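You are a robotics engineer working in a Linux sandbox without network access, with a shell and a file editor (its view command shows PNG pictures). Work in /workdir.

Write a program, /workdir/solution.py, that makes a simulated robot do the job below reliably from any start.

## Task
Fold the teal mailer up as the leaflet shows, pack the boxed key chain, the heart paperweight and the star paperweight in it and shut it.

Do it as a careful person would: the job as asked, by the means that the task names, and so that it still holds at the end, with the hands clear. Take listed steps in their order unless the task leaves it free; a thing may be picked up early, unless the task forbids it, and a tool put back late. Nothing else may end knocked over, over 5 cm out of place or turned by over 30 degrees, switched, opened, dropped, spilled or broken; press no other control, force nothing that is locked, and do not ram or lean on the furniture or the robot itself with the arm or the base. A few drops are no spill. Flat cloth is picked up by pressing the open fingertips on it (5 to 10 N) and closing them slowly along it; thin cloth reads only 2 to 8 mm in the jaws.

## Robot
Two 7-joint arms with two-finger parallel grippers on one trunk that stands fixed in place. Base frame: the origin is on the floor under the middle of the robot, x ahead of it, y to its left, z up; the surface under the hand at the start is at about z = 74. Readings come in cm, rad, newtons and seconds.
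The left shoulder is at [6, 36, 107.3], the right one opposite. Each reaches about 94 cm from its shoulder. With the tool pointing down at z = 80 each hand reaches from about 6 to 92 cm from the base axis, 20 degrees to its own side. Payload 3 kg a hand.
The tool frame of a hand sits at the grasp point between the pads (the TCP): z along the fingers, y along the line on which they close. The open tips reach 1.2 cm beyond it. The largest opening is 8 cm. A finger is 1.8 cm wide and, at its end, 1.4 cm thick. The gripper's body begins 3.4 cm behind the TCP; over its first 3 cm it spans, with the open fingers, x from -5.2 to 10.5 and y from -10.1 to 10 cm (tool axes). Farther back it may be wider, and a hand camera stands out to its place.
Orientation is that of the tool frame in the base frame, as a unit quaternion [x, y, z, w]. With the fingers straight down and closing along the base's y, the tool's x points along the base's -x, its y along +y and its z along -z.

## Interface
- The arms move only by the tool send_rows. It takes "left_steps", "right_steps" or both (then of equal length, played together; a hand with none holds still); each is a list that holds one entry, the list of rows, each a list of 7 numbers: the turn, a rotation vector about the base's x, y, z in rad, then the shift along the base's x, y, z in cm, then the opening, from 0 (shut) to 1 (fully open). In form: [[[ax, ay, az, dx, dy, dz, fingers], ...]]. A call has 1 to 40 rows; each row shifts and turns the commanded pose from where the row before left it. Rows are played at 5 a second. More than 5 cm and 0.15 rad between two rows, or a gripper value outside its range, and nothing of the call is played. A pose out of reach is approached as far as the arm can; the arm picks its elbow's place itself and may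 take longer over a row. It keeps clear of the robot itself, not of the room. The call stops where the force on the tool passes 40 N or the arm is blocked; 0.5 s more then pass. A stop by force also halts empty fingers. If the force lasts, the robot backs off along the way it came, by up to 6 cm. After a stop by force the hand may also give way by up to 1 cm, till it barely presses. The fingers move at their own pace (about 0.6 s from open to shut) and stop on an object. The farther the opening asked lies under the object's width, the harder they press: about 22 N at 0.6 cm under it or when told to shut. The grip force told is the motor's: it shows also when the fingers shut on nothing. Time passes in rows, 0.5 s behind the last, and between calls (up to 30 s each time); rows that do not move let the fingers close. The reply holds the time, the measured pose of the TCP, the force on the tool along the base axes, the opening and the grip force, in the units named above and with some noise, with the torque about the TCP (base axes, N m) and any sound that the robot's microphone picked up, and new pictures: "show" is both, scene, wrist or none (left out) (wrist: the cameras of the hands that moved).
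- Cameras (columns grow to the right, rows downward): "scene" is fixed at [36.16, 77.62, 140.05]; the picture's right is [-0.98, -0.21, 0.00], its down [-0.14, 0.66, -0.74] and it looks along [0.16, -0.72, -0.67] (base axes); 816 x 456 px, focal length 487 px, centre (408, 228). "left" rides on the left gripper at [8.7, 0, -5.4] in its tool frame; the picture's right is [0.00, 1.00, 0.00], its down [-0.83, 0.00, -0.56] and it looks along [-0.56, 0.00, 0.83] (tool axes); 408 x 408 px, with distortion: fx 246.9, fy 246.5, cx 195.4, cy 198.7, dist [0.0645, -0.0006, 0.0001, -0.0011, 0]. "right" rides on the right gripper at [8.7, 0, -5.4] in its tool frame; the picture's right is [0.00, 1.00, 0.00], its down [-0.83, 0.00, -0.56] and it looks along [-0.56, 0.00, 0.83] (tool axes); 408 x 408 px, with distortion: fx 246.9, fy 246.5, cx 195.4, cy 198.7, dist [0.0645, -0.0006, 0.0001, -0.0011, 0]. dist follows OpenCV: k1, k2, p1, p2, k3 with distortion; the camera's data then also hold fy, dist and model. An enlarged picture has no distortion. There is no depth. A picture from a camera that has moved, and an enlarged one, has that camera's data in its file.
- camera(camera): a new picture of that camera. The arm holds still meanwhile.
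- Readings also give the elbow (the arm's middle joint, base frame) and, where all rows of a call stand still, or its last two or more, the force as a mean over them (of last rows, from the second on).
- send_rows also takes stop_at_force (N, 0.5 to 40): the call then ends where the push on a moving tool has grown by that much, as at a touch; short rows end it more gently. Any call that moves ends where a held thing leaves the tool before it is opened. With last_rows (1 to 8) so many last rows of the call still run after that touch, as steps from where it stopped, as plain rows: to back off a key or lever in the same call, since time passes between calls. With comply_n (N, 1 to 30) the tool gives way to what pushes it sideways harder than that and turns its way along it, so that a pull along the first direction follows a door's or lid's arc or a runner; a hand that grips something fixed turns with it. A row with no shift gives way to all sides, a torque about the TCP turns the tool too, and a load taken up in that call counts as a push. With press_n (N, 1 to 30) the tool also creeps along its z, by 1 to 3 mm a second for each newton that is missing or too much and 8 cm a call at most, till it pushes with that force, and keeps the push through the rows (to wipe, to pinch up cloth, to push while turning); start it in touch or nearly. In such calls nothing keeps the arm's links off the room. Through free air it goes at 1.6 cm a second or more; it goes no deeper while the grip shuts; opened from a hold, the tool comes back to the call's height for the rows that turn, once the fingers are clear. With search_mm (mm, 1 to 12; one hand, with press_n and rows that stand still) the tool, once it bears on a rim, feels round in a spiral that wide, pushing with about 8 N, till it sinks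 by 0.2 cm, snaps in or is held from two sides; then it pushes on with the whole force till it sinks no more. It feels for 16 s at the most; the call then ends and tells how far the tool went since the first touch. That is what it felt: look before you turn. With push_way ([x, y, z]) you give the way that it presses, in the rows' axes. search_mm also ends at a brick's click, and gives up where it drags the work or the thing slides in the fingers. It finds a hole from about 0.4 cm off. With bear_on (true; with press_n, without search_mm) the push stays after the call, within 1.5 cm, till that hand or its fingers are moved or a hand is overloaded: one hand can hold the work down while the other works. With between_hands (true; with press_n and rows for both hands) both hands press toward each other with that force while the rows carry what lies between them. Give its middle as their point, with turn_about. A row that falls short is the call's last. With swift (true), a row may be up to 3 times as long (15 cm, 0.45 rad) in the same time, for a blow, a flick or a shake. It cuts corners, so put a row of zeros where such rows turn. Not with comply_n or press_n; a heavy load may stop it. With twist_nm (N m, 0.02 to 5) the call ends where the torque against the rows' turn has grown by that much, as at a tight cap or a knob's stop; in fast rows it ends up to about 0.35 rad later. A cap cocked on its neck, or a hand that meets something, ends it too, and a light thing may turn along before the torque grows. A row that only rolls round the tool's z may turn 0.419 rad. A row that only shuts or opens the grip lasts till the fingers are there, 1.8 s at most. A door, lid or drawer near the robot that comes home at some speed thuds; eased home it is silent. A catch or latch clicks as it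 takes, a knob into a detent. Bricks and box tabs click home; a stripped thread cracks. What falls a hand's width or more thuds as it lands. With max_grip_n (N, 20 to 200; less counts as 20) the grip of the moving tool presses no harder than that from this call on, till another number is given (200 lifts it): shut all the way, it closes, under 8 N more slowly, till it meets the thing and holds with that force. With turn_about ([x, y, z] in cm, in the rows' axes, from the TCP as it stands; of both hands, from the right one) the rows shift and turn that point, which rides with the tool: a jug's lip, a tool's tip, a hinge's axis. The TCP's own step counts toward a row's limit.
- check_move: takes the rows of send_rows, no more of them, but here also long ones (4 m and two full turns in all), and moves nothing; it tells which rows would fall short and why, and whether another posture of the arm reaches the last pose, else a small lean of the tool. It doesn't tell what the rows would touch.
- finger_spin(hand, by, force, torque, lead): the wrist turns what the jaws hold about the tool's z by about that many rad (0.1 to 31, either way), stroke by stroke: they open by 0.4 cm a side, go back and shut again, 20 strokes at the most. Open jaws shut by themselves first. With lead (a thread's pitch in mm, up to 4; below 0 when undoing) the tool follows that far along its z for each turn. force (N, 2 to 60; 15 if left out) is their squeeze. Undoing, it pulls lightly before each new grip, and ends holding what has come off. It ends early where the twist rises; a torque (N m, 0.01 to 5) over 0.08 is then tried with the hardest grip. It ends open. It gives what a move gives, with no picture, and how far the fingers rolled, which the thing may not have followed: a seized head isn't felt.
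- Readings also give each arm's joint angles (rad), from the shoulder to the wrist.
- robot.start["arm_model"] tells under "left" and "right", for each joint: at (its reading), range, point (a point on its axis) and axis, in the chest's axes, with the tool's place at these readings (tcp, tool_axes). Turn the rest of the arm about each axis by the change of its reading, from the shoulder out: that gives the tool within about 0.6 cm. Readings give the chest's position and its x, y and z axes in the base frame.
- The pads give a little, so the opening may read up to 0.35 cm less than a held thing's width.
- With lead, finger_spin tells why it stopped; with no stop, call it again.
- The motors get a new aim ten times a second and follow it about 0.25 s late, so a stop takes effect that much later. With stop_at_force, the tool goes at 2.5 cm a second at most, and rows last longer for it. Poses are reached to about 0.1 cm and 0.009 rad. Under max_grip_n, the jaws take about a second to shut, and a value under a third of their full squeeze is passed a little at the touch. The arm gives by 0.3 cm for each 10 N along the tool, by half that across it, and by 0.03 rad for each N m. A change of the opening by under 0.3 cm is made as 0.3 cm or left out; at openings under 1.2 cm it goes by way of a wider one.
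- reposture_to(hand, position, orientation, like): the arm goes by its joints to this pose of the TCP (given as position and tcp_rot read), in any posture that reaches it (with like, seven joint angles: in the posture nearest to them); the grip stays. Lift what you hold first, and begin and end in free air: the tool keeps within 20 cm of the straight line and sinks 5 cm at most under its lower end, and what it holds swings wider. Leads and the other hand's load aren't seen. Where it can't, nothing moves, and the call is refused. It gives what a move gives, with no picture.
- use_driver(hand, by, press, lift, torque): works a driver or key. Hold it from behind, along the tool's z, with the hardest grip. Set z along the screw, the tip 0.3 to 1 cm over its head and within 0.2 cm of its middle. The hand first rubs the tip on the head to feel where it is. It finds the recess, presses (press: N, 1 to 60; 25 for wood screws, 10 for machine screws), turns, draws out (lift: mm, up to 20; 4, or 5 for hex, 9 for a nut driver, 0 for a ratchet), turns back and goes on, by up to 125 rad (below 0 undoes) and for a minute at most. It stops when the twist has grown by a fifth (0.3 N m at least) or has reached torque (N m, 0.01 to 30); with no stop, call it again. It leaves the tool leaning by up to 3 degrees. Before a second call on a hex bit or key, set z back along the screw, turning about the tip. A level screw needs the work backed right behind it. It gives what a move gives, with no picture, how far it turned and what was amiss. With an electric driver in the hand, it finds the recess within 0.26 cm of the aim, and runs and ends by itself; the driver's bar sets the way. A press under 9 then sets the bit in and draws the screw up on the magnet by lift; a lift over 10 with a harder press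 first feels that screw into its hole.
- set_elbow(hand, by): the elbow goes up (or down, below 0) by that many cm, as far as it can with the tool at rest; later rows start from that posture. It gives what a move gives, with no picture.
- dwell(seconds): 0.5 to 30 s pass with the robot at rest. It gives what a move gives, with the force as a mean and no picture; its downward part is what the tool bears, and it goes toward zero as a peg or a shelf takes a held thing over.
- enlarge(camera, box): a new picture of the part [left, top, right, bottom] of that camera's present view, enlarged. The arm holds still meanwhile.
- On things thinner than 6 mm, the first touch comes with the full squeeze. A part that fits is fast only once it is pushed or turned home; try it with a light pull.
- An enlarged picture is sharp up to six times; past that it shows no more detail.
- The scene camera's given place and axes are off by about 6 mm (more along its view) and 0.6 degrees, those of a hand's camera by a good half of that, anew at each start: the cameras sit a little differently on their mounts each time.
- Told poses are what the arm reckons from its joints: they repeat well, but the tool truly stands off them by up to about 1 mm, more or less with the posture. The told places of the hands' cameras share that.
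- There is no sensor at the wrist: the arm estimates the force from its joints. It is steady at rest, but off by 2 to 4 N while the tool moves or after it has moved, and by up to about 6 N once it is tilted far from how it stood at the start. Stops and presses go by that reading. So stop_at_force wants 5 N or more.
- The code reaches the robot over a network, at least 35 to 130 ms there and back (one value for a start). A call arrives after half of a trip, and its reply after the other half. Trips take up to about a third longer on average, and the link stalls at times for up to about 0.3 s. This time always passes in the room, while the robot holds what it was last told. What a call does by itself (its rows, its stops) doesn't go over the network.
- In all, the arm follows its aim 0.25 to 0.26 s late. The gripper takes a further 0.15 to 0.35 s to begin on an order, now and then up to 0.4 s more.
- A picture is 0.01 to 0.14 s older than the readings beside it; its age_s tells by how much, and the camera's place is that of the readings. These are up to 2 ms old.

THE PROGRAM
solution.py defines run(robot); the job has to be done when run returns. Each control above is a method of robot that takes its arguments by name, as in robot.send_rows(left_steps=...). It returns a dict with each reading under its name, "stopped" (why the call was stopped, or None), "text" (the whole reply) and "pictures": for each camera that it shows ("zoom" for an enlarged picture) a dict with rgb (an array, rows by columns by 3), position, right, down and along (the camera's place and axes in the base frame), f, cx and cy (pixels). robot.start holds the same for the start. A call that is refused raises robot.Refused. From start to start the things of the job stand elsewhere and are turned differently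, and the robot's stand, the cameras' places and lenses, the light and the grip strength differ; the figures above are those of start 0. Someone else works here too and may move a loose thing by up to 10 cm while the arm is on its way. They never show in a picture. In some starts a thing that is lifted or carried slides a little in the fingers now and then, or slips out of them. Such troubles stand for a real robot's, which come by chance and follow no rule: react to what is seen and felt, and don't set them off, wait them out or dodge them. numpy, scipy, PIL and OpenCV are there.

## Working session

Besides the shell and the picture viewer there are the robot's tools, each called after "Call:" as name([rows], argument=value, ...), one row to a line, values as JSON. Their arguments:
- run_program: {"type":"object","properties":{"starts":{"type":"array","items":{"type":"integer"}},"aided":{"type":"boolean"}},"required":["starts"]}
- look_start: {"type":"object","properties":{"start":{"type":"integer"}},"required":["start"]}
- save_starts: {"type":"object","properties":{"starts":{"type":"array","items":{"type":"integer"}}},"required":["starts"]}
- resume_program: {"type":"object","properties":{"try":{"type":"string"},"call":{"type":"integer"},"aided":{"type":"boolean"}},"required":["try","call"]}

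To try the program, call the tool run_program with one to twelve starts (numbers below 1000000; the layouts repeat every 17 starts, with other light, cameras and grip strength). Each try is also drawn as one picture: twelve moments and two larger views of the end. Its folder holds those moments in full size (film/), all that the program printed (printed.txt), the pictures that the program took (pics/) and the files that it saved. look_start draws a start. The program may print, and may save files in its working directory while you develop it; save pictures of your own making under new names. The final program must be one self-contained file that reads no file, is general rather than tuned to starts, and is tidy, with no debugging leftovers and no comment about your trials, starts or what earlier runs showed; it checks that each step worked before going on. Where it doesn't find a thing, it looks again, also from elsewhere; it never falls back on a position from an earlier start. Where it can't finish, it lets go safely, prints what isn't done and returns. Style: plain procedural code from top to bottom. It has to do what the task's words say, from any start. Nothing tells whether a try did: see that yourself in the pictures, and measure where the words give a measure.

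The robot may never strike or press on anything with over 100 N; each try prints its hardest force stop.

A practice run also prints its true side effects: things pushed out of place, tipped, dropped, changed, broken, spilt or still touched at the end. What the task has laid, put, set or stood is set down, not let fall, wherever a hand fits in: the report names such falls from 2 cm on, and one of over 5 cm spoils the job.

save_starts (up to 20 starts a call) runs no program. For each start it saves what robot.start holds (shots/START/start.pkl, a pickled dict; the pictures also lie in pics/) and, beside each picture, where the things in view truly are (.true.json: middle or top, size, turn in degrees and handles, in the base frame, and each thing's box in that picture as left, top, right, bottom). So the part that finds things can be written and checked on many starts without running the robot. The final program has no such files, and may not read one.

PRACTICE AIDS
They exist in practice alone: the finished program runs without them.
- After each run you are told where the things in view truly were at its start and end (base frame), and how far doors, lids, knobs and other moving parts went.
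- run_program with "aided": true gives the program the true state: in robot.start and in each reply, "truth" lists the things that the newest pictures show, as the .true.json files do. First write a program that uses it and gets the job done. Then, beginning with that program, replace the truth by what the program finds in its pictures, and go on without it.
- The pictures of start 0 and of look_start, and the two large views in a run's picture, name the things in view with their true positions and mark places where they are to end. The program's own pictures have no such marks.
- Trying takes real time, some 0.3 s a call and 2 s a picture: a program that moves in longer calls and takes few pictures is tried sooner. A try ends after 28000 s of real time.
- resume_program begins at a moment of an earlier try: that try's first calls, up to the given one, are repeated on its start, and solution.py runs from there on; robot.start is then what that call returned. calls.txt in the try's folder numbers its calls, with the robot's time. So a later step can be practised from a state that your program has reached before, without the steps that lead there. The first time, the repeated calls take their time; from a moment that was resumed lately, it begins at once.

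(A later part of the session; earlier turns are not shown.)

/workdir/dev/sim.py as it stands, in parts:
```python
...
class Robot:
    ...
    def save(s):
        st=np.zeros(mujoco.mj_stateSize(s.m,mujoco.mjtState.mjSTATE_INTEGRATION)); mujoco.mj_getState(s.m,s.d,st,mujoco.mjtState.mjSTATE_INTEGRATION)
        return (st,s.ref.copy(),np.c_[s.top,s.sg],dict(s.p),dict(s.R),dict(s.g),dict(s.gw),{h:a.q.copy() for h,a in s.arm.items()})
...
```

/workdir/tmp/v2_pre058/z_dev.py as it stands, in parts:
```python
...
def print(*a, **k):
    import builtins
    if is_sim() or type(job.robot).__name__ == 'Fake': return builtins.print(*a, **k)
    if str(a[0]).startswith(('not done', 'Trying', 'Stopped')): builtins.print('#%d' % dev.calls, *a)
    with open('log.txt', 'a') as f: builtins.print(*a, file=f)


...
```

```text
truly, parts that move: teal mailer right back ear turns from 90 (shut) to 0 (open) degrees: 0 at the start, -1.1 to 172 on the way, 89.6 at the end; teal mailer right outer wall turns from 90 (shut) to 0 (open) degrees: 0 at the start, -3.5 to 90.3 on the way, 89.6 at the end; teal mailer right wall top turns from 90 (shut) to 0 (open) degrees: 0 at the start, -0.2 to 98.3 on the way, 85.5 at the end; teal mailer back wall turns from 90 (shut) to 0 (open) degrees: -0 at the start, -0.7 to 137.2 on the way, 91 at the end; teal mailer right inner wall turns from 90 (shut) to 0 (open) degrees: 0 at the start, 0 to 119.7 on the way, 93.9 at the end; teal mailer right lid wing turns from 90 (shut) to 0 (open) degrees: 0 at the start, 0 to 167.7 on the way, 95.1 at the end; teal mailer right front ear turns from 90 (shut) to 0 (open) degrees: -0 at the start, -63.7 to 159.7 on the way, 89.6 at the end; teal mailer lid turns from 90 (shut) to 0 (open) degrees: -0 at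 the start, -98 to 88.9 on the way, 88.9 at the end
The mailer is folded, packed and shut.

start 31417: the program ran to its end; ended at 661 s after 309 calls; force stops 0; side effects: none; picture: runs/060_start31417/film.png
truly, at the start (base frame, cm): teal mailer middle [51.5, 18.1, 74.1], turned -8.0 degrees; boxed key chain middle [46.5, -13.8, 74.8], turned -92.0 degrees; teal mailer inside top [51.6, 18.5, 74.3], turned -8.0 degrees; heart paperweight middle [61.6, -6.4, 74.8], turned 138.0 degrees; star paperweight middle [37.0, -19.1, 74.8], turned -179.0 degrees; teal mailer back wall middle [52.9, 27.8, 74.1], turned to -0.0 degrees (shut 90.0, open 0.0); teal mailer front wall middle [50.2, 8.4, 74.1], turned to 0.0 degrees (shut 90.0, open 0.0); teal mailer left outer wall middle [38.1, 20.0, 74.1], turned to -0.0 degrees (shut 90.0, open 0.0); teal mailer left back ear middle [40.7, 29.4, 74.1], turned to 0.0 degrees (shut 90.0, open 0.0); teal mailer left front ear middle [38.0, 10.3, 74.1], turned to -0.0 degrees (shut 90.0, open 0.0); teal mailer right outer wall middle [64.9, 16.3, 74.1], turned to 0.0 degrees (shut 90.0, open 0.0); teal mailer left wall top middle [34.2, 20.6, 74.1], turned to 0.0 degrees (shut 90.0, open 0.0); teal mailer right back ear middle [65.0, 26.0, 74.1], turned to 0.0 degrees (shut 90.0, open 0.0); teal mailer right front ear middle [62.3, 6.9, 74.1], turned to -0.0 degrees (shut 90.0, open 0.0); teal mailer right wall top middle [68.8, 15.7, 74.1], turned to 0.0 degrees (shut 90.0, open 0.0); teal mailer lid middle [54.2, 37.4, 74.1], turned to -0.0 degrees (shut 90.0, open 0.0)
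truly, at the end (base frame, cm): teal mailer middle [47.9, 10.0, 74.1], turned -91.0 degrees; boxed key chain middle [48.3, 13.8, 75.1], turned -91.0 degrees; teal mailer inside top [48.3, 10.0, 74.3], turned -91.0 degrees; heart paperweight middle [45.2, 6.7, 75.1], turned 179.0 degrees; star paperweight middle [50.1, 5.3, 75.1], turned 179.0 degrees; teal mailer left wall top middle [48.0, 19.5, 81.5], turned to 86.6 degrees (shut 90.0, open 0.0); teal mailer right wall top middle [47.7, 0.4, 81.5], turned to 86.5 degrees (shut 90.0, open 0.0); teal mailer right outer wall middle [47.7, 0.1, 77.8], turned to 89.6 degrees (shut 90.0, open 0.0); teal mailer right lid wing middle [47.8, 1.5, 78.7], turned to 95.6 degrees (shut 90.0, open 0.0); teal mailer left outer wall middle [48.0, 19.8, 77.8], turned to 89.7 degrees (shut 90.0, open 0.0); teal mailer right inner wall middle [47.7, 0.8, 77.9], turned to 92.9 degrees (shut 90.0, open 0.0); teal mailer left lid wing middle [48.0, 18.5, 78.7], turned to 94.3 degrees (shut 90.0, open 0.0); teal mailer lid middle [47.9, 10.0, 81.5], turned to 88.8 degrees (shut 90.0, open 0.0); teal mailer tuck flap middle [42.0, 10.0, 78.2], turned to 90.8 degrees (shut 90.0, open 0.0); teal mailer front wall middle [41.7, 10.1, 77.8], turned to 89.3 degrees (shut 90.0, open 0.0); teal mailer back wall middle [53.9, 9.9, 77.8], turned to 91.0 degrees (shut 90.0, open 0.0)
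truly, parts that move: teal mailer back wall turns from 90 (shut) to 0 (open) degrees: -0 at the start, -0.7 to 136.2 on the way, 91 at the end; teal mailer front wall turns from 90 (shut) to 0 (open) degrees: 0 at the start, 0 to 158.4 on the way, 89.3 at the end; teal mailer left outer wall turns from 90 (shut) to 0 (open) degrees: -0 at the start, -0.1 to 90.4 on the way, 89.7 at the end; teal mailer left back ear turns from 90 (shut) to 0 (open) degrees: 0 at the start, -2.4 to 172 on the way, 90.8 at the end; teal mailer left front ear turns from 90 (shut) to 0 (open) degrees: -0 at the start, -64.1 to 159.5 on the way, 89.6 at the end; teal mailer right outer wall turns from 90 (shut) to 0 (open) degrees: 0 at the start, -3.1 to 90.3 on the way, 89.6 at the end; teal mailer left wall top turns from 90 (shut) to 0 (open) degrees: 0 at the start, -0.4 to 99.4 on the way, 86.6 at the end; teal mailer right back ear turns from 90 (shut) to 0 (open) degrees: 0 at the start, -1.2 to 172 on the way, 89.6 at the end
The mailer is folded, packed and shut.

start 44444: the program ran to its end; ended at 675 s after 319 calls; force stops 0; side effects: none; picture: runs/060_start44444/film.png
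truly, at the start (base frame, cm): teal mailer middle [57.3, -5.0, 74.1], turned 26.0 degrees; boxed key chain middle [41.7, -26.7, 74.8], turned 171.0 degrees; teal mailer inside top [57.1, -4.6, 74.3], turned 26.0 degrees; heart paperweight middle [37.4, -42.0, 74.8], turned -122.0 degrees; star paperweight middle [56.9, -31.2, 74.8], turned 171.0 degrees; teal mailer back wall middle [52.9, 3.8, 74.1], turned to -0.0 degrees (shut 90.0, open 0.0); teal mailer left back ear middle [42.0, -1.8, 74.1], turned to 0.0 degrees (shut 90.0, open 0.0); teal mailer lid middle [48.6, 12.4, 74.1], turned to -0.0 degrees (shut 90.0, open 0.0); teal mailer left lid wing middle [38.4, 7.3, 74.1], turned to 0.0 degrees (shut 90.0, open 0.0); teal mailer left outer wall middle [45.2, -11.0, 74.1], turned to 0.0 degrees (shut 90.0, open 0.0); teal mailer right back ear middle [63.9, 9.1, 74.1], turned to 0.0 degrees (shut 90.0, open 0.0); teal mailer right lid wing middle [58.8, 17.5, 74.1], turned to 0.0 degrees (shut 90.0, open 0.0); teal mailer tuck flap middle [44.5, 20.7, 74.1], turned to -0.0 degrees (shut 90.0, open 0.0); teal mailer left wall top middle [41.6, -12.8, 74.1], turned to 0.0 degrees (shut 90.0, open 0.0); teal mailer left inner wall middle [38.1, -14.5, 74.1], turned to 0.0 degrees (shut 90.0, open 0.0); teal mailer right outer wall middle [69.3, 1.0, 74.1], turned to 0.0 degrees (shut 90.0, open 0.0)
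truly, at the end (base frame, cm): teal mailer middle [47.9, 10.3, 74.1], turned -90.0 degrees; boxed key chain middle [48.3, 14.2, 75.1], turned 90.0 degrees; teal mailer inside top [48.3, 10.3, 74.3], turned -90.0 degrees; heart paperweight middle [45.4, 7.2, 75.1], turned -176.0 degrees; star paperweight middle [50.2, 5.7, 75.1], turned -179.0 degrees; teal mailer left wall top middle [47.9, 19.8, 81.5], turned to 86.1 degrees (shut 90.0, open 0.0); teal mailer right wall top middle [47.9, 0.8, 81.5], turned to 85.6 degrees (shut 90.0, open 0.0); teal mailer right outer wall middle [47.9, 0.5, 77.8], turned to 89.6 degrees (shut 90.0, open 0.0); teal mailer left outer wall middle [47.9, 20.2, 77.8], turned to 89.7 degrees (shut 90.0, open 0.0); teal mailer right lid wing middle [47.9, 1.7, 78.7], turned to 93.0 degrees (shut 90.0, open 0.0); teal mailer left lid wing middle [47.9, 18.9, 78.7], turned to 93.1 degrees (shut 90.0, open 0.0); teal mailer right inner wall middle [47.9, 1.2, 77.9], turned to 93.8 degrees (shut 90.0, open 0.0); teal mailer lid middle [47.9, 10.3, 81.5], turned to 88.7 degrees (shut 90.0, open 0.0); teal mailer tuck flap middle [42.0, 10.3, 78.2], turned to 91.0 degrees (shut 90.0, open 0.0); teal mailer front wall middle [41.7, 10.3, 77.8], turned to 89.3 degrees (shut 90.0, open 0.0); teal mailer back wall middle [54.0, 10.3, 77.8], turned to 91.0 degrees (shut 90.0, open 0.0)
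truly, parts that move: teal mailer back wall turns from 90 (shut) to 0 (open) degrees: -0 at the start, -0.7 to 134.8 on the way, 91 at the end; teal mailer left back ear turns from 90 (shut) to 0 (open) degrees: 0 at the start, -0.9 to 172 on the way, 90.1 at the end; teal mailer lid turns from 90 (shut) to 0 (open) degrees: -0 at the start, -95.6 to 88.7 on the way, 88.7 at the end; teal mailer left lid wing turns from 90 (shut) to 0 (open) degrees: 0 at the start, -28.9 to 166.5 on the way, 93.1 at the end; teal mailer left outer wall turns from 90 (shut) to 0 (open) degrees: 0 at the start, -0.2 to 90.3 on the way, 89.7 at the end; teal mailer right back ear turns from 90 (shut) to 0 (open) degrees: 0 at the start, -0.9 to 172 on the way, 89.6 at the end; teal mailer right lid wing turns from 90 (shut) to 0 (open) degrees: 0 at the start, 0 to 167.5 on the way, 93 at the end; teal mailer tuck flap turns from 90 (shut) to 0 (open) degrees: -0 at the start, -0 to 115.3 on the way, 91 at the end
Trying again, as the boxed key chain has slipped from the jaws.
The mailer is folded, packed and shut.

start 58013: the program ran to its end; ended at 690 s after 324 calls; force stops 0; side effects: none; picture: runs/060_start58013/film.png
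truly, at the start (base frame, cm): teal mailer middle [56.5, 16.8, 74.1], turned 1.0 degrees; boxed key chain middle [43.6, -11.7, 74.8], turned -73.0 degrees; teal mailer inside top [56.5, 17.2, 74.3], turned 1.0 degrees; heart paperweight middle [42.2, -21.9, 74.8], turned 13.0 degrees; star paperweight middle [63.8, -19.7, 74.8], turned 103.0 degrees; teal mailer back wall middle [56.4, 26.6, 74.1], turned to -0.0 degrees (shut 90.0, open 0.0); teal mailer left back ear middle [44.1, 26.4, 74.1], turned to 0.0 degrees (shut 90.0, open 0.0); teal mailer left outer wall middle [43.0, 16.7, 74.1], turned to 0.0 degrees (shut 90.0, open 0.0); teal mailer lid middle [56.3, 36.3, 74.1], turned to -0.0 degrees (shut 90.0, open 0.0); teal mailer left lid wing middle [44.8, 36.2, 74.1], turned to 0.0 degrees (shut 90.0, open 0.0); teal mailer left wall top middle [39.0, 16.6, 74.1], turned to 0.0 degrees (shut 90.0, open 0.0); teal mailer left inner wall middle [35.1, 16.6, 74.1], turned to 0.0 degrees (shut 90.0, open 0.0); teal mailer front wall middle [56.6, 7.0, 74.1], turned to 0.0 degrees (shut 90.0, open 0.0); teal mailer right back ear middle [68.7, 26.6, 74.1], turned to 0.0 degrees (shut 90.0, open 0.0); teal mailer left front ear middle [44.3, 7.0, 74.1], turned to -0.0 degrees (shut 90.0, open 0.0); teal mailer right outer wall middle [70.0, 17.0, 74.1], turned to 0.0 degrees (shut 90.0, open 0.0)
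truly, at the end (base frame, cm): teal mailer middle [47.7, 9.8, 74.1], turned -92.0 degrees; boxed key chain middle [48.0, 13.4, 75.1], turned -90.0 degrees; teal mailer inside top [48.1, 9.8, 74.3], turned -92.0 degrees; heart paperweight middle [45.1, 6.4, 75.1], turned -8.0 degrees; star paperweight middle [49.8, 5.3, 75.1], turned 108.0 degrees; teal mailer right wall top middle [47.5, 0.3, 81.5], turned to 86.0 degrees (shut 90.0, open 0.0); teal mailer left wall top middle [48.0, 19.3, 81.5], turned to 86.6 degrees (shut 90.0, open 0.0); teal mailer right outer wall middle [47.4, -0.1, 77.8], turned to 89.6 degrees (shut 90.0, open 0.0); teal mailer right inner wall middle [47.5, 0.7, 77.9], turned to 93.4 degrees (shut 90.0, open 0.0); teal mailer right lid wing middle [47.6, 1.4, 78.6], turned to 96.1 degrees (shut 90.0, open 0.0); teal mailer left outer wall middle [48.0, 19.6, 77.8], turned to 89.6 degrees (shut 90.0, open 0.0); teal mailer left lid wing middle [48.0, 18.3, 78.6], turned to 94.5 degrees (shut 90.0, open 0.0); teal mailer left inner wall middle [48.0, 18.9, 77.9], turned to 92.8 degrees (shut 90.0, open 0.0); teal mailer lid middle [47.7, 9.8, 81.3], turned to 90.5 degrees (shut 90.0, open 0.0); teal mailer tuck flap middle [41.8, 10.0, 77.8], turned to 89.2 degrees (shut 90.0, open 0.0); teal mailer front wall middle [41.5, 10.0, 77.8], turned to 89.3 degrees (shut 90.0, open 0.0)
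truly, parts that move: teal mailer back wall turns from 90 (shut) to 0 (open) degrees: -0 at the start, -0.7 to 135.8 on the way, 91 at the end; teal mailer left back ear turns from 90 (shut) to 0 (open) degrees: 0 at the start, -1.9 to 172 on the way, 90.5 at the end; teal mailer left outer wall turns from 90 (shut) to 0 (open) degrees: 0 at the start, -0.2 to 90.4 on the way, 89.6 at the end; teal mailer lid turns from 90 (shut) to 0 (open) degrees: -0 at the start, -96.2 to 90.5 on the way, 90.5 at the end; teal mailer left lid wing turns from 90 (shut) to 0 (open) degrees: 0 at the start, -28.8 to 167.4 on the way, 94.5 at the end; teal mailer left wall top turns from 90 (shut) to 0 (open) degrees: 0 at the start, 0 to 99.2 on the way, 86.6 at the end; teal mailer left inner wall turns from 90 (shut) to 0 (open) degrees: 0 at the start, 0 to 119.3 on the way, 92.8 at the end; teal mailer front wall turns from 90 (shut) to 0 (open) degrees: 0 at the start, 0 to 160 on the way, 89.3 at the end
Trying again, as the boxed key chain has slipped from the jaws.
The mailer is folded, packed and shut.

start 60606: the program ran to its end; ended at 661 s after 307 calls; force stops 0; side effects: none; picture: runs/060_start60606/film.png
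truly, at the start (base frame, cm): teal mailer middle [51.5, 18.1, 74.1], turned -8.0 degrees; boxed key chain middle [46.5, -13.8, 74.8], turned -92.0 degrees; teal mailer inside top [51.6, 18.5, 74.3], turned -8.0 degrees; heart paperweight middle [61.6, -6.4, 74.8], turned 138.0 degrees; star paperweight middle [37.0, -19.1, 74.8], turned -179.0 degrees; teal mailer back wall middle [52.9, 27.8, 74.1], turned to -0.0 degrees (shut 90.0, open 0.0); teal mailer left back ear middle [40.7, 29.4, 74.1], turned to 0.0 degrees (shut 90.0, open 0.0); teal mailer left outer wall middle [38.1, 20.0, 74.1], turned to -0.0 degrees (shut 90.0, open 0.0); teal mailer left wall top middle [34.2, 20.6, 74.1], turned to 0.0 degrees (shut 90.0, open 0.0); teal mailer front wall middle [50.2, 8.4, 74.1], turned to 0.0 degrees (shut 90.0, open 0.0); teal mailer lid middle [54.2, 37.4, 74.1], turned to -0.0 degrees (shut 90.0, open 0.0); teal mailer left lid wing middle [42.9, 39.0, 74.1], turned to 0.0 degrees (shut 90.0, open 0.0); teal mailer right back ear middle [65.0, 26.0, 74.1], turned to 0.0 degrees (shut 90.0, open 0.0); teal mailer left front ear middle [38.0, 10.3, 74.1], turned to -0.0 degrees (shut 90.0, open 0.0); teal mailer right outer wall middle [64.9, 16.3, 74.1], turned to 0.0 degrees (shut 90.0, open 0.0); teal mailer left inner wall middle [30.3, 21.1, 74.1], turned to 0.0 degrees (shut 90.0, open 0.0)
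truly, at the end (base frame, cm): teal mailer middle [47.8, 10.0, 74.1], turned -89.0 degrees; boxed key chain middle [48.2, 13.5, 75.1], turned -89.0 degrees; teal mailer inside top [48.2, 10.0, 74.3], turned -89.0 degrees; heart paperweight middle [45.5, 6.4, 75.1], turned -174.0 degrees; star paperweight middle [50.5, 5.3, 75.1], turned -175.0 degrees; teal mailer left wall top middle [47.7, 19.5, 81.5], turned to 89.3 degrees (shut 90.0, open 0.0); teal mailer right wall top middle [47.9, 0.4, 81.5], turned to 85.6 degrees (shut 90.0, open 0.0); teal mailer left lid wing middle [47.7, 18.6, 78.7], turned to 91.1 degrees (shut 90.0, open 0.0); teal mailer left outer wall middle [47.7, 19.8, 77.8], turned to 89.6 degrees (shut 90.0, open 0.0); teal mailer right outer wall middle [47.9, 0.1, 77.8], turned to 89.6 degrees (shut 90.0, open 0.0); teal mailer right lid wing middle [47.9, 1.4, 78.7], turned to 93.0 degrees (shut 90.0, open 0.0); teal mailer right inner wall middle [47.9, 0.8, 77.9], turned to 93.8 degrees (shut 90.0, open 0.0); teal mailer lid middle [47.9, 10.0, 81.4], turned to 89.0 degrees (shut 90.0, open 0.0); teal mailer tuck flap middle [41.9, 9.9, 78.1], turned to 90.7 degrees (shut 90.0, open 0.0); teal mailer front wall middle [41.6, 9.9, 77.8], turned to 89.3 degrees (shut 90.0, open 0.0); teal mailer back wall middle [53.9, 10.0, 77.8], turned to 91.0 degrees (shut 90.0, open 0.0)
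truly, parts that move: teal mailer back wall turns from 90 (shut) to 0 (open) degrees: -0 at the start, -0.7 to 135.7 on the way, 91 at the end; teal mailer left back ear turns from 90 (shut) to 0 (open) degrees: 0 at the start, -1.8 to 172 on the way, 89.9 at the end; teal mailer left outer wall turns from 90 (shut) to 0 (open) degrees: -0 at the start, -0.2 to 90.3 on the way, 89.6 at the end; teal mailer left wall top turns from 90 (shut) to 0 (open) degrees: 0 at the start, 0 to 98.5 on the way, 89.3 at the end; teal mailer front wall turns from 90 (shut) to 0 (open) degrees: 0 at the start, 0 to 159.9 on the way, 89.3 at the end; teal mailer lid turns from 90 (shut) to 0 (open) degrees: -0 at the start, -96.7 to 89 on the way, 89 at the end; teal mailer left lid wing turns from 90 (shut) to 0 (open) degrees: 0 at the start, -28.4 to 167.3 on the way, 91.1 at the end; teal mailer right back ear turns from 90 (shut) to 0 (open) degrees: 0 at the start, -1.3 to 172 on the way, 89.6 at the end
The mailer is folded, packed and shut.

start 77777: the program ran to its end; ended at 671 s after 312 calls; force stops 0; side effects: none; picture: runs/060_start77777/film.png
truly, at the start (base frame, cm): teal mailer middle [58.6, 9.0, 74.1], turned -149.0 degrees; boxed key chain middle [41.8, -23.1, 74.8], turned -52.0 degrees; teal mailer inside top [58.8, 8.6, 74.3], turned -149.0 degrees; heart paperweight middle [60.1, -23.8, 74.8], turned 140.0 degrees; star paperweight middle [53.1, -36.3, 74.8], turned 29.0 degrees; teal mailer right front ear middle [43.1, 10.8, 74.1], turned to -0.0 degrees (shut 90.0, open 0.0); teal mailer right wall top middle [43.7, -0.1, 74.1], turned to 0.0 degrees (shut 90.0, open 0.0); teal mailer right outer wall middle [47.1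, 1.9, 74.1], turned to 0.0 degrees (shut 90.0, open 0.0); teal mailer right inner wall middle [40.3, -2.2, 74.1], turned to 0.0 degrees (shut 90.0, open 0.0); teal mailer right lid wing middle [59.0, -13.6, 74.1], turned to 0.0 degrees (shut 90.0, open 0.0); teal mailer right back ear middle [53.2, -5.7, 74.1], turned to 0.0 degrees (shut 90.0, open 0.0); teal mailer front wall middle [53.5, 17.3, 74.1], turned to 0.0 degrees (shut 90.0, open 0.0); teal mailer tuck flap middle [73.6, -15.5, 74.1], turned to -0.0 degrees (shut 90.0, open 0.0); teal mailer back wall middle [63.7, 0.6, 74.1], turned to -0.0 degrees (shut 90.0, open 0.0); teal mailer lid middle [68.7, -7.6, 74.1], turned to -0.0 degrees (shut 90.0, open 0.0); teal mailer left front ear middle [64.0, 23.6, 74.1], turned to -0.0 degrees (shut 90.0, open 0.0)
truly, at the end (base frame, cm): teal mailer middle [47.7, 9.9, 74.1], turned -91.0 degrees; boxed key chain middle [48.2, 13.9, 75.1], turned -91.0 degrees; teal mailer inside top [48.1, 9.9, 74.3], turned -91.0 degrees; heart paperweight middle [45.2, 6.8, 75.1], turned -174.0 degrees; star paperweight middle [49.8, 5.7, 75.1], turned 39.0 degrees; teal mailer left wall top middle [47.9, 19.5, 81.5], turned to 86.3 degrees (shut 90.0, open 0.0); teal mailer right wall top middle [47.6, 0.4, 81.5], turned to 85.8 degrees (shut 90.0, open 0.0); teal mailer right outer wall middle [47.6, 0.1, 77.8], turned to 89.6 degrees (shut 90.0, open 0.0); teal mailer left outer wall middle [47.9, 19.8, 77.8], turned to 89.7 degrees (shut 90.0, open 0.0); teal mailer right inner wall middle [47.6, 0.8, 77.9], turned to 93.6 degrees (shut 90.0, open 0.0); teal mailer right lid wing middle [47.7, 1.5, 78.7], turned to 96.4 degrees (shut 90.0, open 0.0); teal mailer left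 lid wing middle [47.9, 18.5, 78.7], turned to 93.1 degrees (shut 90.0, open 0.0); teal mailer left inner wall middle [47.9, 19.1, 77.9], turned to 93.1 degrees (shut 90.0, open 0.0); teal mailer lid middle [47.8, 9.9, 81.4], turned to 89.4 degrees (shut 90.0, open 0.0); teal mailer tuck flap middle [41.8, 10.0, 78.1], turned to 90.3 degrees (shut 90.0, open 0.0); teal mailer front wall middle [41.5, 10.0, 77.8], turned to 89.3 degrees (shut 90.0, open 0.0)
truly, parts that move: teal mailer right front ear turns from 90 (shut) to 0 (open) degrees: -0 at the start, -68.6 to 162 on the way, 89.6 at the end; teal mailer right wall top turns from 90 (shut) to 0 (open) degrees: 0 at the start, -1.4 to 98.4 on the way, 85.8 at the end; teal mailer right outer wall turns from 90 (shut) to 0 (open) degrees: 0 at the start, -0.3 to 90.4 on the way, 89.6 at the end; teal mailer right inner wall turns from 90 (shut) to 0 (open) degrees: 0 at the start, -0.7 to 118.8 on the way, 93.6 at the end; teal mailer right lid wing turns from 90 (shut) to 0 (open) degrees: 0 at the start, 0 to 169.2 on the way, 96.4 at the end; teal mailer right back ear turns from 90 (shut) to 0 (open) degrees: 0 at the start, -1.1 to 172 on the way, 89.6 at the end; teal mailer front wall turns from 90 (shut) to 0 (open) degrees: 0 at the start, 0 to 159.7 on the way, 89.3 at the end; teal mailer tuck flap turns from 90 (shut) to 0 (open) degrees: -0 at the start, -0 to 114.5 on the way, 90.3 at the end
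Trying again, as the heart paperweight has slipped from the jaws.
The mailer is folded, packed and shut.

start 81234: the program ran to its end; ended at 641 s after 301 calls; force stops 0; side effects: none; picture: runs/060_start81234/film.png
truly, at the start (base frame, cm): teal mailer middle [48.9, 12.3, 74.1], turned -33.0 degrees; boxed key chain middle [29.9, 1.9, 74.8], turned 104.0 degrees; teal mailer inside top [49.1, 12.6, 74.3], turned -33.0 degrees; heart paperweight middle [47.1, -15.8, 74.8], turned 2.0 degrees; star paperweight middle [37.9, -9.2, 74.8], turned 69.0 degrees; teal mailer lid middle [59.5, 28.6, 74.1], turned to -0.0 degrees (shut 90.0, open 0.0); teal mailer back wall middle [54.2, 20.5, 74.1], turned to -0.0 degrees (shut 90.0, open 0.0); teal mailer right lid wing middle [69.1, 22.4, 74.1], turned to 0.0 degrees (shut 90.0, open 0.0); teal mailer right back ear middle [64.5, 13.7, 74.1], turned to 0.0 degrees (shut 90.0, open 0.0); teal mailer tuck flap middle [64.5, 36.4, 74.1], turned to -0.0 degrees (shut 90.0, open 0.0); teal mailer left lid wing middle [49.9, 34.8, 74.1], turned to 0.0 degrees (shut 90.0, open 0.0); blue t-shirt middle [71.3, -41.1, 76.2], its own corners (two of the hem, then the upper outer ends) [[70.7, -38.0, 74.1], [68.8, -40.3, 74.2], [74.0, -46.1, 74.1], [62.6, -39.5, 74.6]], the middle of its top edge [79.3, -39.8, 75.2], 25% lying open; teal mailer left back ear middle [43.9, 27.0, 74.1], turned to 0.0 degrees (shut 90.0, open 0.0); teal mailer right outer wall middle [60.3, 4.9, 74.1], turned to 0.0 degrees (shut 90.0, open 0.0); teal mailer right front ear middle [54.0, -2.5, 74.1], turned to -0.0 degrees (shut 90.0, open 0.0); mailer leaflet middle [90.5, 26.7, 87.3], turned -98.0 degrees
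truly, at the end (base frame, cm): teal mailer middle [48.0, 9.9, 74.1], turned -90.0 degrees; boxed key chain middle [48.4, 13.6, 75.1], turned 91.0 degrees; teal mailer inside top [48.4, 9.9, 74.3], turned -90.0 degrees; heart paperweight middle [45.5, 6.6, 75.1], turned -1.0 degrees; star paperweight middle [50.1, 5.7, 75.1], turned 35.0 degrees; teal mailer left wall top middle [48.0, 19.4, 81.5], turned to 86.4 degrees (shut 90.0, open 0.0); teal mailer right wall top middle [48.0, 0.4, 81.5], turned to 86.3 degrees (shut 90.0, open 0.0); teal mailer right outer wall middle [48.0, 0.0, 77.8], turned to 89.6 degrees (shut 90.0, open 0.0); teal mailer left outer wall middle [48.0, 19.7, 77.8], turned to 89.6 degrees (shut 90.0, open 0.0); teal mailer right inner wall middle [48.0, 0.7, 77.9], turned to 93.2 degrees (shut 90.0, open 0.0); teal mailer right lid wing middle [48.1, 1.4, 78.6], turned to 94.8 degrees (shut 90.0, open 0.0); teal mailer left lid wing middle [48.1, 18.4, 78.5], turned to 93.3 degrees (shut 90.0, open 0.0); teal mailer left inner wall middle [48.0, 19.0, 77.9], turned to 93.1 degrees (shut 90.0, open 0.0); teal mailer lid middle [48.0, 9.9, 81.3], turned to 90.6 degrees (shut 90.0, open 0.0); teal mailer tuck flap middle [42.1, 9.9, 77.8], turned to 89.0 degrees (shut 90.0, open 0.0); teal mailer front wall middle [41.8, 9.9, 77.8], turned to 89.3 degrees (shut 90.0, open 0.0)
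truly, parts that move: teal mailer lid turns from 90 (shut) to 0 (open) degrees: -0 at the start, -97.5 to 90.6 on the way, 90.6 at the end; teal mailer back wall turns from 90 (shut) to 0 (open) degrees: -0 at the start, -0.7 to 135.9 on the way, 91 at the end; teal mailer right lid wing turns from 90 (shut) to 0 (open) degrees: 0 at the start, 0 to 168.2 on the way, 94.8 at the end; teal mailer right back ear turns from 90 (shut) to 0 (open) degrees: 0 at the start, -1.3 to 172 on the way, 89.6 at the end; teal mailer tuck flap turns from 90 (shut) to 0 (open) degrees: -0 at the start, -0 to 115.1 on the way, 89 at the end; teal mailer left lid wing turns from 90 (shut) to 0 (open) degrees: 0 at the start, -29 to 167.2 on the way, 93.3 at the end; teal mailer left back ear turns from 90 (shut) to 0 (open) degrees: 0 at the start, -2 to 172 on the way, 90.7 at the end; teal mailer right outer wall turns from 90 (shut) to 0 (open) degrees: 0 at the start, -2.6 to 90.4 on the way, 89.6 at the end
Trying again, as the star paperweight has slipped from the jaws.
The mailer is folded, packed and shut.

start 90909: the program ran to its end; ended at 641 s after 291 calls; force stops 0; side effects: none; picture: runs/060_start90909/film.png
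truly, at the start (base frame, cm): teal mailer middle [53.8, 20.5, 74.1], turned -54.0 degrees; boxed key chain middle [68.0, -18.0, 74.8], turned 71.0 degrees; teal mailer inside top [54.1, 20.7, 74.3], turned -54.0 degrees; heart paperweight middle [57.0, -9.4, 74.8], turned -80.0 degrees; star paperweight middle [71.0, -9.0, 74.8], turned 70.0 degrees; teal mailer front wall middle [45.9, 14.8, 74.1], turned to 0.0 degrees (shut 90.0, open 0.0); teal mailer left front ear middle [38.8, 24.7, 74.1], turned to -0.0 degrees (shut 90.0, open 0.0); teal mailer left outer wall middle [45.9, 31.4, 74.1], turned to -0.0 degrees (shut 90.0, open 0.0); teal mailer left wall top middle [43.5, 34.6, 74.1], turned to 0.0 degrees (shut 90.0, open 0.0); teal mailer back wall middle [61.8, 26.3, 74.1], turned to -0.0 degrees (shut 90.0, open 0.0); teal mailer right front ear middle [53.2, 4.9, 74.1], turned to -0.0 degrees (shut 90.0, open 0.0); teal mailer left back ear middle [54.4, 36.1, 74.1], turned to 0.0 degrees (shut 90.0, open 0.0); teal mailer right outer wall middle [61.8, 9.6, 74.1], turned to -0.0 degrees (shut 90.0, open 0.0); teal mailer left inner wall middle [41.2, 37.8, 74.1], turned to 0.0 degrees (shut 90.0, open 0.0); teal mailer right back ear middle [68.8, 16.3, 74.1], turned to 0.0 degrees (shut 90.0, open 0.0); teal mailer right wall top middle [64.1, 6.4, 74.1], turned to 0.0 degrees (shut 90.0, open 0.0)
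truly, at the end (base frame, cm): teal mailer middle [48.0, 9.9, 74.1], turned -90.0 degrees; boxed key chain middle [48.4, 13.7, 75.1], turned 89.0 degrees; teal mailer inside top [48.4, 9.9, 74.3], turned -90.0 degrees; heart paperweight middle [45.6, 6.5, 75.1], turned -7.0 degrees; star paperweight middle [50.3, 5.0, 75.1], turned 69.0 degrees; teal mailer left wall top middle [48.0, 19.4, 81.5], turned to 90.3 degrees (shut 90.0, open 0.0); teal mailer right wall top middle [48.0, 0.4, 81.5], turned to 87.2 degrees (shut 90.0, open 0.0); teal mailer right outer wall middle [48.0, 0.1, 77.8], turned to 89.6 degrees (shut 90.0, open 0.0); teal mailer left outer wall middle [48.0, 19.8, 77.8], turned to 89.6 degrees (shut 90.0, open 0.0); teal mailer left lid wing middle [48.0, 18.4, 78.7], turned to 94.5 degrees (shut 90.0, open 0.0); teal mailer right lid wing middle [48.0, 1.5, 78.8], turned to 96.0 degrees (shut 90.0, open 0.0); teal mailer right inner wall middle [48.0, 0.8, 77.9], turned to 92.3 degrees (shut 90.0, open 0.0); teal mailer lid middle [48.0, 9.9, 81.5], turned to 88.7 degrees (shut 90.0, open 0.0); teal mailer tuck flap middle [42.1, 9.9, 78.2], turned to 90.9 degrees (shut 90.0, open 0.0); teal mailer front wall middle [41.8, 9.9, 77.8], turned to 89.3 degrees (shut 90.0, open 0.0); teal mailer back wall middle [54.1, 9.9, 77.8], turned to 91.0 degrees (shut 90.0, open 0.0)
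truly, parts that move: teal mailer front wall turns from 90 (shut) to 0 (open) degrees: 0 at the start, 0 to 158.7 on the way, 89.3 at the end; teal mailer left front ear turns from 90 (shut) to 0 (open) degrees: -0 at the start, -65.1 to 162.2 on the way, 89.7 at the end; teal mailer left outer wall turns from 90 (shut) to 0 (open) degrees: -0 at the start, -0.1 to 90.4 on the way, 89.6 at the end; teal mailer left wall top turns from 90 (shut) to 0 (open) degrees: 0 at the start, 0 to 98.7 on the way, 90.3 at the end; teal mailer back wall turns from 90 (shut) to 0 (open) degrees: -0 at the start, -0.6 to 136.5 on the way, 91 at the end; teal mailer right front ear turns from 90 (shut) to 0 (open) degrees: -0 at the start, -65.1 to 162.4 on the way, 89.5 at the end; teal mailer left back ear turns from 90 (shut) to 0 (open) degrees: 0 at the start, -2.9 to 172 on the way, 90.1 at the end; teal mailer right outer wall turns from 90 (shut) to 0 (open) degrees: -0 at the start, -2.2 to 90.3 on the way, 89.6 at the end
The mailer is folded, packed and shut.

start 123456: the program ran to its end; ended at 671 s after 322 calls; force stops 1, the hardest at 40 N; side effects: none; picture: runs/060_start123456/film.png
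truly, at the start (base frame, cm): teal mailer middle [58.6, 9.0, 74.1], turned -149.0 degrees; boxed key chain middle [41.8, -23.1, 74.8], turned -52.0 degrees; teal mailer inside top [58.8, 8.7, 74.3], turned -149.0 degrees; heart paperweight middle [60.1, -23.8, 74.8], turned 140.0 degrees; star paperweight middle [53.1, -36.3, 74.8], turned 29.0 degrees; teal mailer front wall middle [53.5, 17.3, 74.1], turned to 0.0 degrees (shut 90.0, open 0.0); teal mailer left front ear middle [64.0, 23.6, 74.1], turned to -0.0 degrees (shut 90.0, open 0.0); teal mailer left outer wall middle [70.1, 16.0, 74.1], turned to 0.0 degrees (shut 90.0, open 0.0); teal mailer right front ear middle [43.1, 10.8, 74.1], turned to -0.0 degrees (shut 90.0, open 0.0); teal mailer left wall top middle [73.5, 18.1, 74.1], turned to 0.0 degrees (shut 90.0, open 0.0); teal mailer back wall middle [63.7, 0.6, 74.1], turned to -0.0 degrees (shut 90.0, open 0.0); teal mailer right outer wall middle [47.1, 1.9, 74.1], turned to 0.0 degrees (shut 90.0, open 0.0); teal mailer right lid wing middle [59.0, -13.6, 74.1], turned to 0.0 degrees (shut 90.0, open 0.0); teal mailer left back ear middle [74.1, 7.1, 74.1], turned to 0.0 degrees (shut 90.0, open 0.0); teal mailer left inner wall middle [76.9, 20.2, 74.1], turned to 0.0 degrees (shut 90.0, open 0.0); teal mailer right wall top middle [43.7, -0.1, 74.1], turned to 0.0 degrees (shut 90.0, open 0.0)
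truly, at the end (base frame, cm): teal mailer middle [48.2, 10.3, 74.1], turned -90.0 degrees; boxed key chain middle [48.6, 14.0, 75.1], turned -90.0 degrees; teal mailer inside top [48.6, 10.3, 74.3], turned -90.0 degrees; heart paperweight middle [45.7, 6.9, 75.1], turned 180.0 degrees; star paperweight middle [50.5, 6.1, 75.1], turned 37.0 degrees; teal mailer left wall top middle [48.2, 19.8, 81.4], turned to 90.4 degrees (shut 90.0, open 0.0); teal mailer right wall top middle [48.1, 0.8, 81.5], turned to 85.8 degrees (shut 90.0, open 0.0); teal mailer left outer wall middle [48.2, 20.1, 77.8], turned to 89.6 degrees (shut 90.0, open 0.0); teal mailer right outer wall middle [48.1, 0.4, 77.8], turned to 89.6 degrees (shut 90.0, open 0.0); teal mailer left lid wing middle [48.3, 18.9, 78.6], turned to 91.4 degrees (shut 90.0, open 0.0); teal mailer right lid wing middle [48.2, 1.7, 78.6], turned to 93.2 degrees (shut 90.0, open 0.0); teal mailer right inner wall middle [48.1, 1.2, 77.9], turned to 93.6 degrees (shut 90.0, open 0.0); teal mailer lid middle [48.2, 10.3, 81.4], turned to 89.9 degrees (shut 90.0, open 0.0); teal mailer tuck flap middle [42.3, 10.3, 78.0], turned to 89.8 degrees (shut 90.0, open 0.0); teal mailer front wall middle [42.0, 10.3, 77.8], turned to 89.3 degrees (shut 90.0, open 0.0); teal mailer back wall middle [54.3, 10.3, 77.8], turned to 91.0 degrees (shut 90.0, open 0.0)
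truly, parts that move: teal mailer front wall turns from 90 (shut) to 0 (open) degrees: 0 at the start, 0 to 159.6 on the way, 89.3 at the end; teal mailer left front ear turns from 90 (shut) to 0 (open) degrees: -0 at the start, -68.4 to 161.3 on the way, 89.6 at the end; teal mailer left outer wall turns from 90 (shut) to 0 (open) degrees: 0 at the start, -0.1 to 90.3 on the way, 89.6 at the end; teal mailer right front ear turns from 90 (shut) to 0 (open) degrees: -0 at the start, -68.4 to 160.4 on the way, 89.6 at the end; teal mailer left wall top turns from 90 (shut) to 0 (open) degrees: 0 at the start, 0 to 97.9 on the way, 90.4 at the end; teal mailer back wall turns from 90 (shut) to 0 (open) degrees: -0 at the start, -0.7 to 135.6 on the way, 91 at the end; teal mailer right outer wall turns from 90 (shut) to 0 (open) degrees: 0 at the start, -2.9 to 90.3 on the way, 89.6 at the end; teal mailer right lid wing turns from 90 (shut) to 0 (open) degrees: 0 at the start, 0 to 165.2 on the way, 93.2 at the end
Trying again, as stopped in row 1 (left hand): the force on the tool passed its limit at 40 N.
The mailer is folded, packed and shut.

start 654321: the program ran to its end; ended at 653 s after 302 calls; force stops 0; side effects: none; picture: runs/060_start654321/film.png
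truly, at the start (base frame, cm): teal mailer middle [48.9, 12.3, 74.1], turned -33.0 degrees; boxed key chain middle [29.9, 1.9, 74.8], turned 104.0 degrees; teal mailer inside top [49.1, 12.6, 74.3], turned -33.0 degrees; heart paperweight middle [47.1, -15.8, 74.8], turned 2.0 degrees; star paperweight middle [37.9, -9.2, 74.8], turned 69.0 degrees; teal mailer lid middle [59.5, 28.6, 74.1], turned to -0.0 degrees (shut 90.0, open 0.0); teal mailer left lid wing middle [49.9, 34.8, 74.1], turned to 0.0 degrees (shut 90.0, open 0.0); teal mailer back wall middle [54.2, 20.5, 74.1], turned to -0.0 degrees (shut 90.0, open 0.0); teal mailer left back ear middle [43.9, 27.0, 74.1], turned to 0.0 degrees (shut 90.0, open 0.0); teal mailer tuck flap middle [64.5, 36.4, 74.1], turned to -0.0 degrees (shut 90.0, open 0.0); teal mailer right front ear middle [54.0, -2.5, 74.1], turned to -0.0 degrees (shut 90.0, open 0.0); teal mailer right lid wing middle [69.1, 22.4, 74.1], turned to 0.0 degrees (shut 90.0, open 0.0); teal mailer right back ear middle [64.5, 13.7, 74.1], turned to 0.0 degrees (shut 90.0, open 0.0); teal mailer left outer wall middle [37.6, 19.6, 74.1], turned to 0.0 degrees (shut 90.0, open 0.0); teal mailer left wall top middle [34.2, 21.8, 74.1], turned to 0.0 degrees (shut 90.0, open 0.0); teal mailer right inner wall middle [66.9, 0.6, 74.1], turned to 0.0 degrees (shut 90.0, open 0.0)
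truly, at the end (base frame, cm): teal mailer middle [47.9, 10.3, 74.1], turned -89.0 degrees; boxed key chain middle [48.2, 14.2, 75.1], turned 90.0 degrees; teal mailer inside top [48.3, 10.3, 74.3], turned -89.0 degrees; heart paperweight middle [45.5, 7.0, 75.1], turned 2.0 degrees; star paperweight middle [50.2, 5.2, 75.1], turned 69.0 degrees; teal mailer left wall top middle [47.8, 19.8, 81.5], turned to 88.1 degrees (shut 90.0, open 0.0); teal mailer right wall top middle [48.0, 0.8, 81.5], turned to 85.6 degrees (shut 90.0, open 0.0); teal mailer right outer wall middle [48.0, 0.5, 77.8], turned to 89.6 degrees (shut 90.0, open 0.0); teal mailer left outer wall middle [47.8, 20.2, 77.8], turned to 89.6 degrees (shut 90.0, open 0.0); teal mailer left lid wing middle [47.8, 18.8, 78.7], turned to 94.7 degrees (shut 90.0, open 0.0); teal mailer right lid wing middle [48.0, 1.8, 78.7], turned to 94.5 degrees (shut 90.0, open 0.0); teal mailer right inner wall middle [48.0, 1.2, 77.9], turned to 93.8 degrees (shut 90.0, open 0.0); teal mailer right back ear middle [51.3, 0.8, 77.6], turned to 89.6 degrees (shut 90.0, open 0.0); teal mailer lid middle [47.9, 10.3, 81.4], turned to 89.6 degrees (shut 90.0, open 0.0); teal mailer tuck flap middle [42.0, 10.3, 78.0], turned to 90.1 degrees (shut 90.0, open 0.0); teal mailer front wall middle [41.7, 10.3, 77.8], turned to 89.3 degrees (shut 90.0, open 0.0)
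truly, parts that move: teal mailer lid turns from 90 (shut) to 0 (open) degrees: -0 at the start, -97.5 to 89.6 on the way, 89.6 at the end; teal mailer left lid wing turns from 90 (shut) to 0 (open) degrees: 0 at the start, -28.7 to 167.5 on the way, 94.7 at the end; teal mailer back wall turns from 90 (shut) to 0 (open) degrees: -0 at the start, -0.7 to 136 on the way, 91 at the end; teal mailer left back ear turns from 90 (shut) to 0 (open) degrees: 0 at the start, -2.2 to 172 on the way, 90.1 at the end; teal mailer tuck flap turns from 90 (shut) to 0 (open) degrees: -0 at the start, -0 to 115.2 on the way, 90.1 at the end; teal mailer right front ear turns from 90 (shut) to 0 (open) degrees: -0 at the start, -68.1 to 163.7 on the way, 89.6 at the end; teal mailer right lid wing turns from 90 (shut) to 0 (open) degrees: 0 at the start, 0 to 167.3 on the way, 94.5 at the end; teal mailer right back ear turns from 90 (shut) to 0 (open) degrees: 0 at the start, -1.3 to 172 on the way, 89.6 at the end
The mailer is folded, packed and shut.
```

```bash
cd /workdir; cmp solution.py runs/060_start123456/solution.py && cmp solution.py runs/058_start102/solution.py && echo same file; cd runs; grep -H "Trying\|Stopped" 058_*/printed.txt 059_*/printed.txt 060_*/printed.txt | sed 's#/printed.txt##'; python - <<'E'
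def seq(d):
    L=[l.split() for l in open(f'/workdir/runs/{d}/calls.txt')]
    out=[];n=0
    for l in L:
        if l[3]=='camera': out.append('%s:%.0fs(%d)'%(l[0],float(l[1]),n)); n=0
        else: n+=1
    return out
for d in ('060_start123456','058_start104'): print(d,' '.join(seq(d)[:32]))
E
ls 060_start123456/film; ls 060_start123456/pics | grep png | head -40 | tr '\n' ' '
```

```text
same file
058_start102:Trying again, as the heart paperweight is not in the jaws.
058_start109:Trying again, as the boxed key chain is not in the jaws.
059_start105:Trying again, as the heart paperweight has slipped from the jaws.
059_start108:Trying again, as the boxed key chain has slipped from the jaws.
059_start108:Trying again, as stopped in row 4 (right hand): the force on the tool changed by as much as was asked.
059_start111:Trying again, as the boxed key chain is not in the jaws.
059_start115:Trying again, as the star paperweight has slipped from the jaws.
059_start115:Trying again, as the heart paperweight has slipped from the jaws.
059_start118:Trying again, as the heart paperweight has slipped from the jaws.
060_start123456:Trying again, as stopped in row 1 (left hand): the force on the tool passed its limit at 40 N.
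060_start44444:Trying again, as the boxed key chain has slipped from the jaws.
060_start58013:Trying again, as the boxed key chain has slipped from the jaws.
060_start77777:Trying again, as the heart paperweight has slipped from the jaws.
060_start81234:Trying again, as the star paperweight has slipped from the jaws.
060_start123456 3:3s(2) 5:6s(1) 7:11s(1) 9:17s(1) 11:20s(1) 13:22s(1) 15:26s(1) 17:28s(1) 19:30s(1) 21:31s(1) 30:45s(8) 32:47s(1) 42:64s(9) 53:84s(10) 55:88s(1) 63:103s(7) 71:118s(7) 81:133s(9) 92:151s(10) 94:154s(1) 102:168s(7) 110:184s(7) 117:199s(6) 131:228s(13) 139:256s(7) 145:266s(5) 150:278s(4) 163:317s(12) 171:336s(7) 183:364s(11) 188:378s(4) 193:390s(4)
058_start104 3:4s(2) 5:7s(1) 7:11s(1) 9:17s(1) 11:20s(1) 13:23s(1) 15:27s(1) 17:29s(1) 19:30s(1) 21:32s(1) 30:48s(8) 32:50s(1) 42:69s(9) 53:90s(10) 64:107s(10) 66:110s(1) 74:126s(7) 84:143s(9) 91:158s(6) 105:188s(13) 113:216s(7) 119:227s(5) 124:239s(4) 137:279s(12) 145:298s(7) 157:325s(11) 162:340s(4) 167:352s(4) 175:371s(7) 187:398s(11) 195:430s(7) 200:445s(4)
00_0s.png
01_31s.png
02_69s.png
03_93s.png
04_120s.png
05_154s.png
06_216s.png
07_269s.png
08_338s.png
09_427s.png
10_590s.png
11_671s.png
000_left.png 000_right.png 000_scene.png 003_left.png 006_left.png 008_left.png 011_right.png 013_right.png 015_right.png 018_right.png 020_right.png 022_right.png 025_right.png 036_right.png 038_right.png 051_left.png 065_left.png 068_left.png 078_left.png 088_left.png 100_left.png 113_left.png 116_left.png 125_left.png 135_left.png 143_right.png 160_right.png 170_left.png 176_left.png 182_left.png 197_left.png 206_left.png 220_left.png 225_right.png 231_right.png 240_right.png 253_right.png 262_right.png 268_left.png 277_left.png 
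```

View /workdir/runs/060_start123456/film.png

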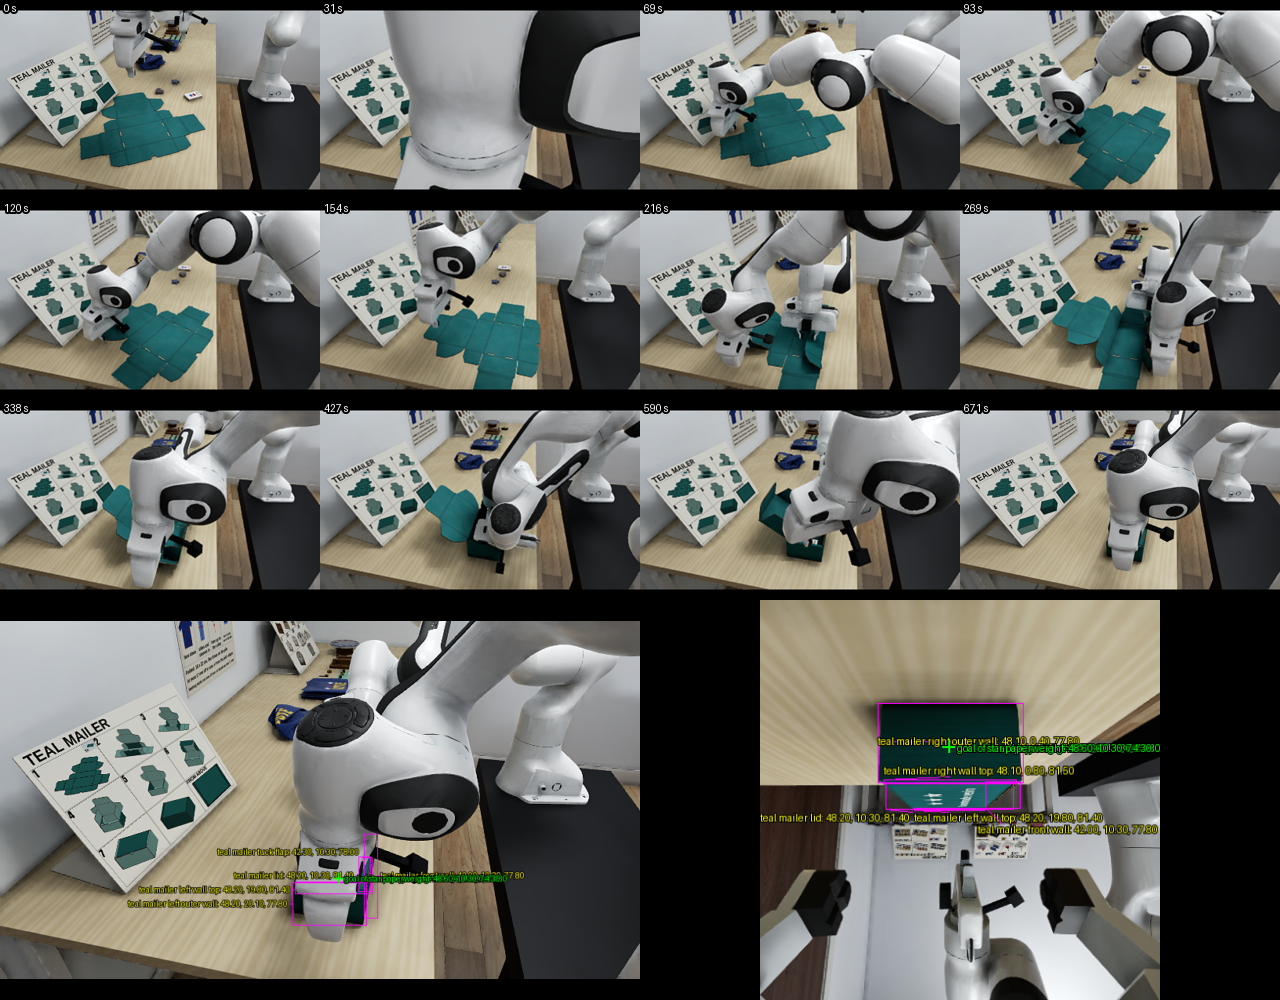

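```bash
cd /workdir/runs/060_start123456; sed -n '55,82p' calls.txt | awk '{printf "%s:%s%s ", $1,$2,($4=="camera"?"c":"")}'; echo; cd /workdir; python - <<'E'
from PIL import Image
d='/workdir/runs/060_start123456/'
a=[Image.open(d+f).convert('RGB') for f in ('pics/068_left.png','pics/078_left.png','pics/088_left.png','pics/100_left.png')]
im=Image.new('RGB',(4*300,300))
for i,x in enumerate(a): im.paste(x.resize((300,300)),(300*i,0))
f=Image.open(d+'film/04_120s.png').convert('RGB'); f=f.resize((640,int(640*f.height/f.width)))
o=Image.new('RGB',(1200,300+f.height)); o.paste(im,(0,0)); o.paste(f,(0,300)); o.save('/workdir/tmp/a.png')
E
```

```text
55:88.0c 56:90.9 57:92.2 58:93.4 59:94.8 60:98.9 61:101.1 62:102.7 63:102.7c 64:105.6 65:107.3 66:108.5 67:109.7 68:113.8 69:116.0 70:117.5 71:117.6c 72:120.3 73:121.7 74:122.8 75:123.7 76:125.1 77:127.1 78:128.3 79:129.8 80:132.6 81:132.6c 82:137.3 
```

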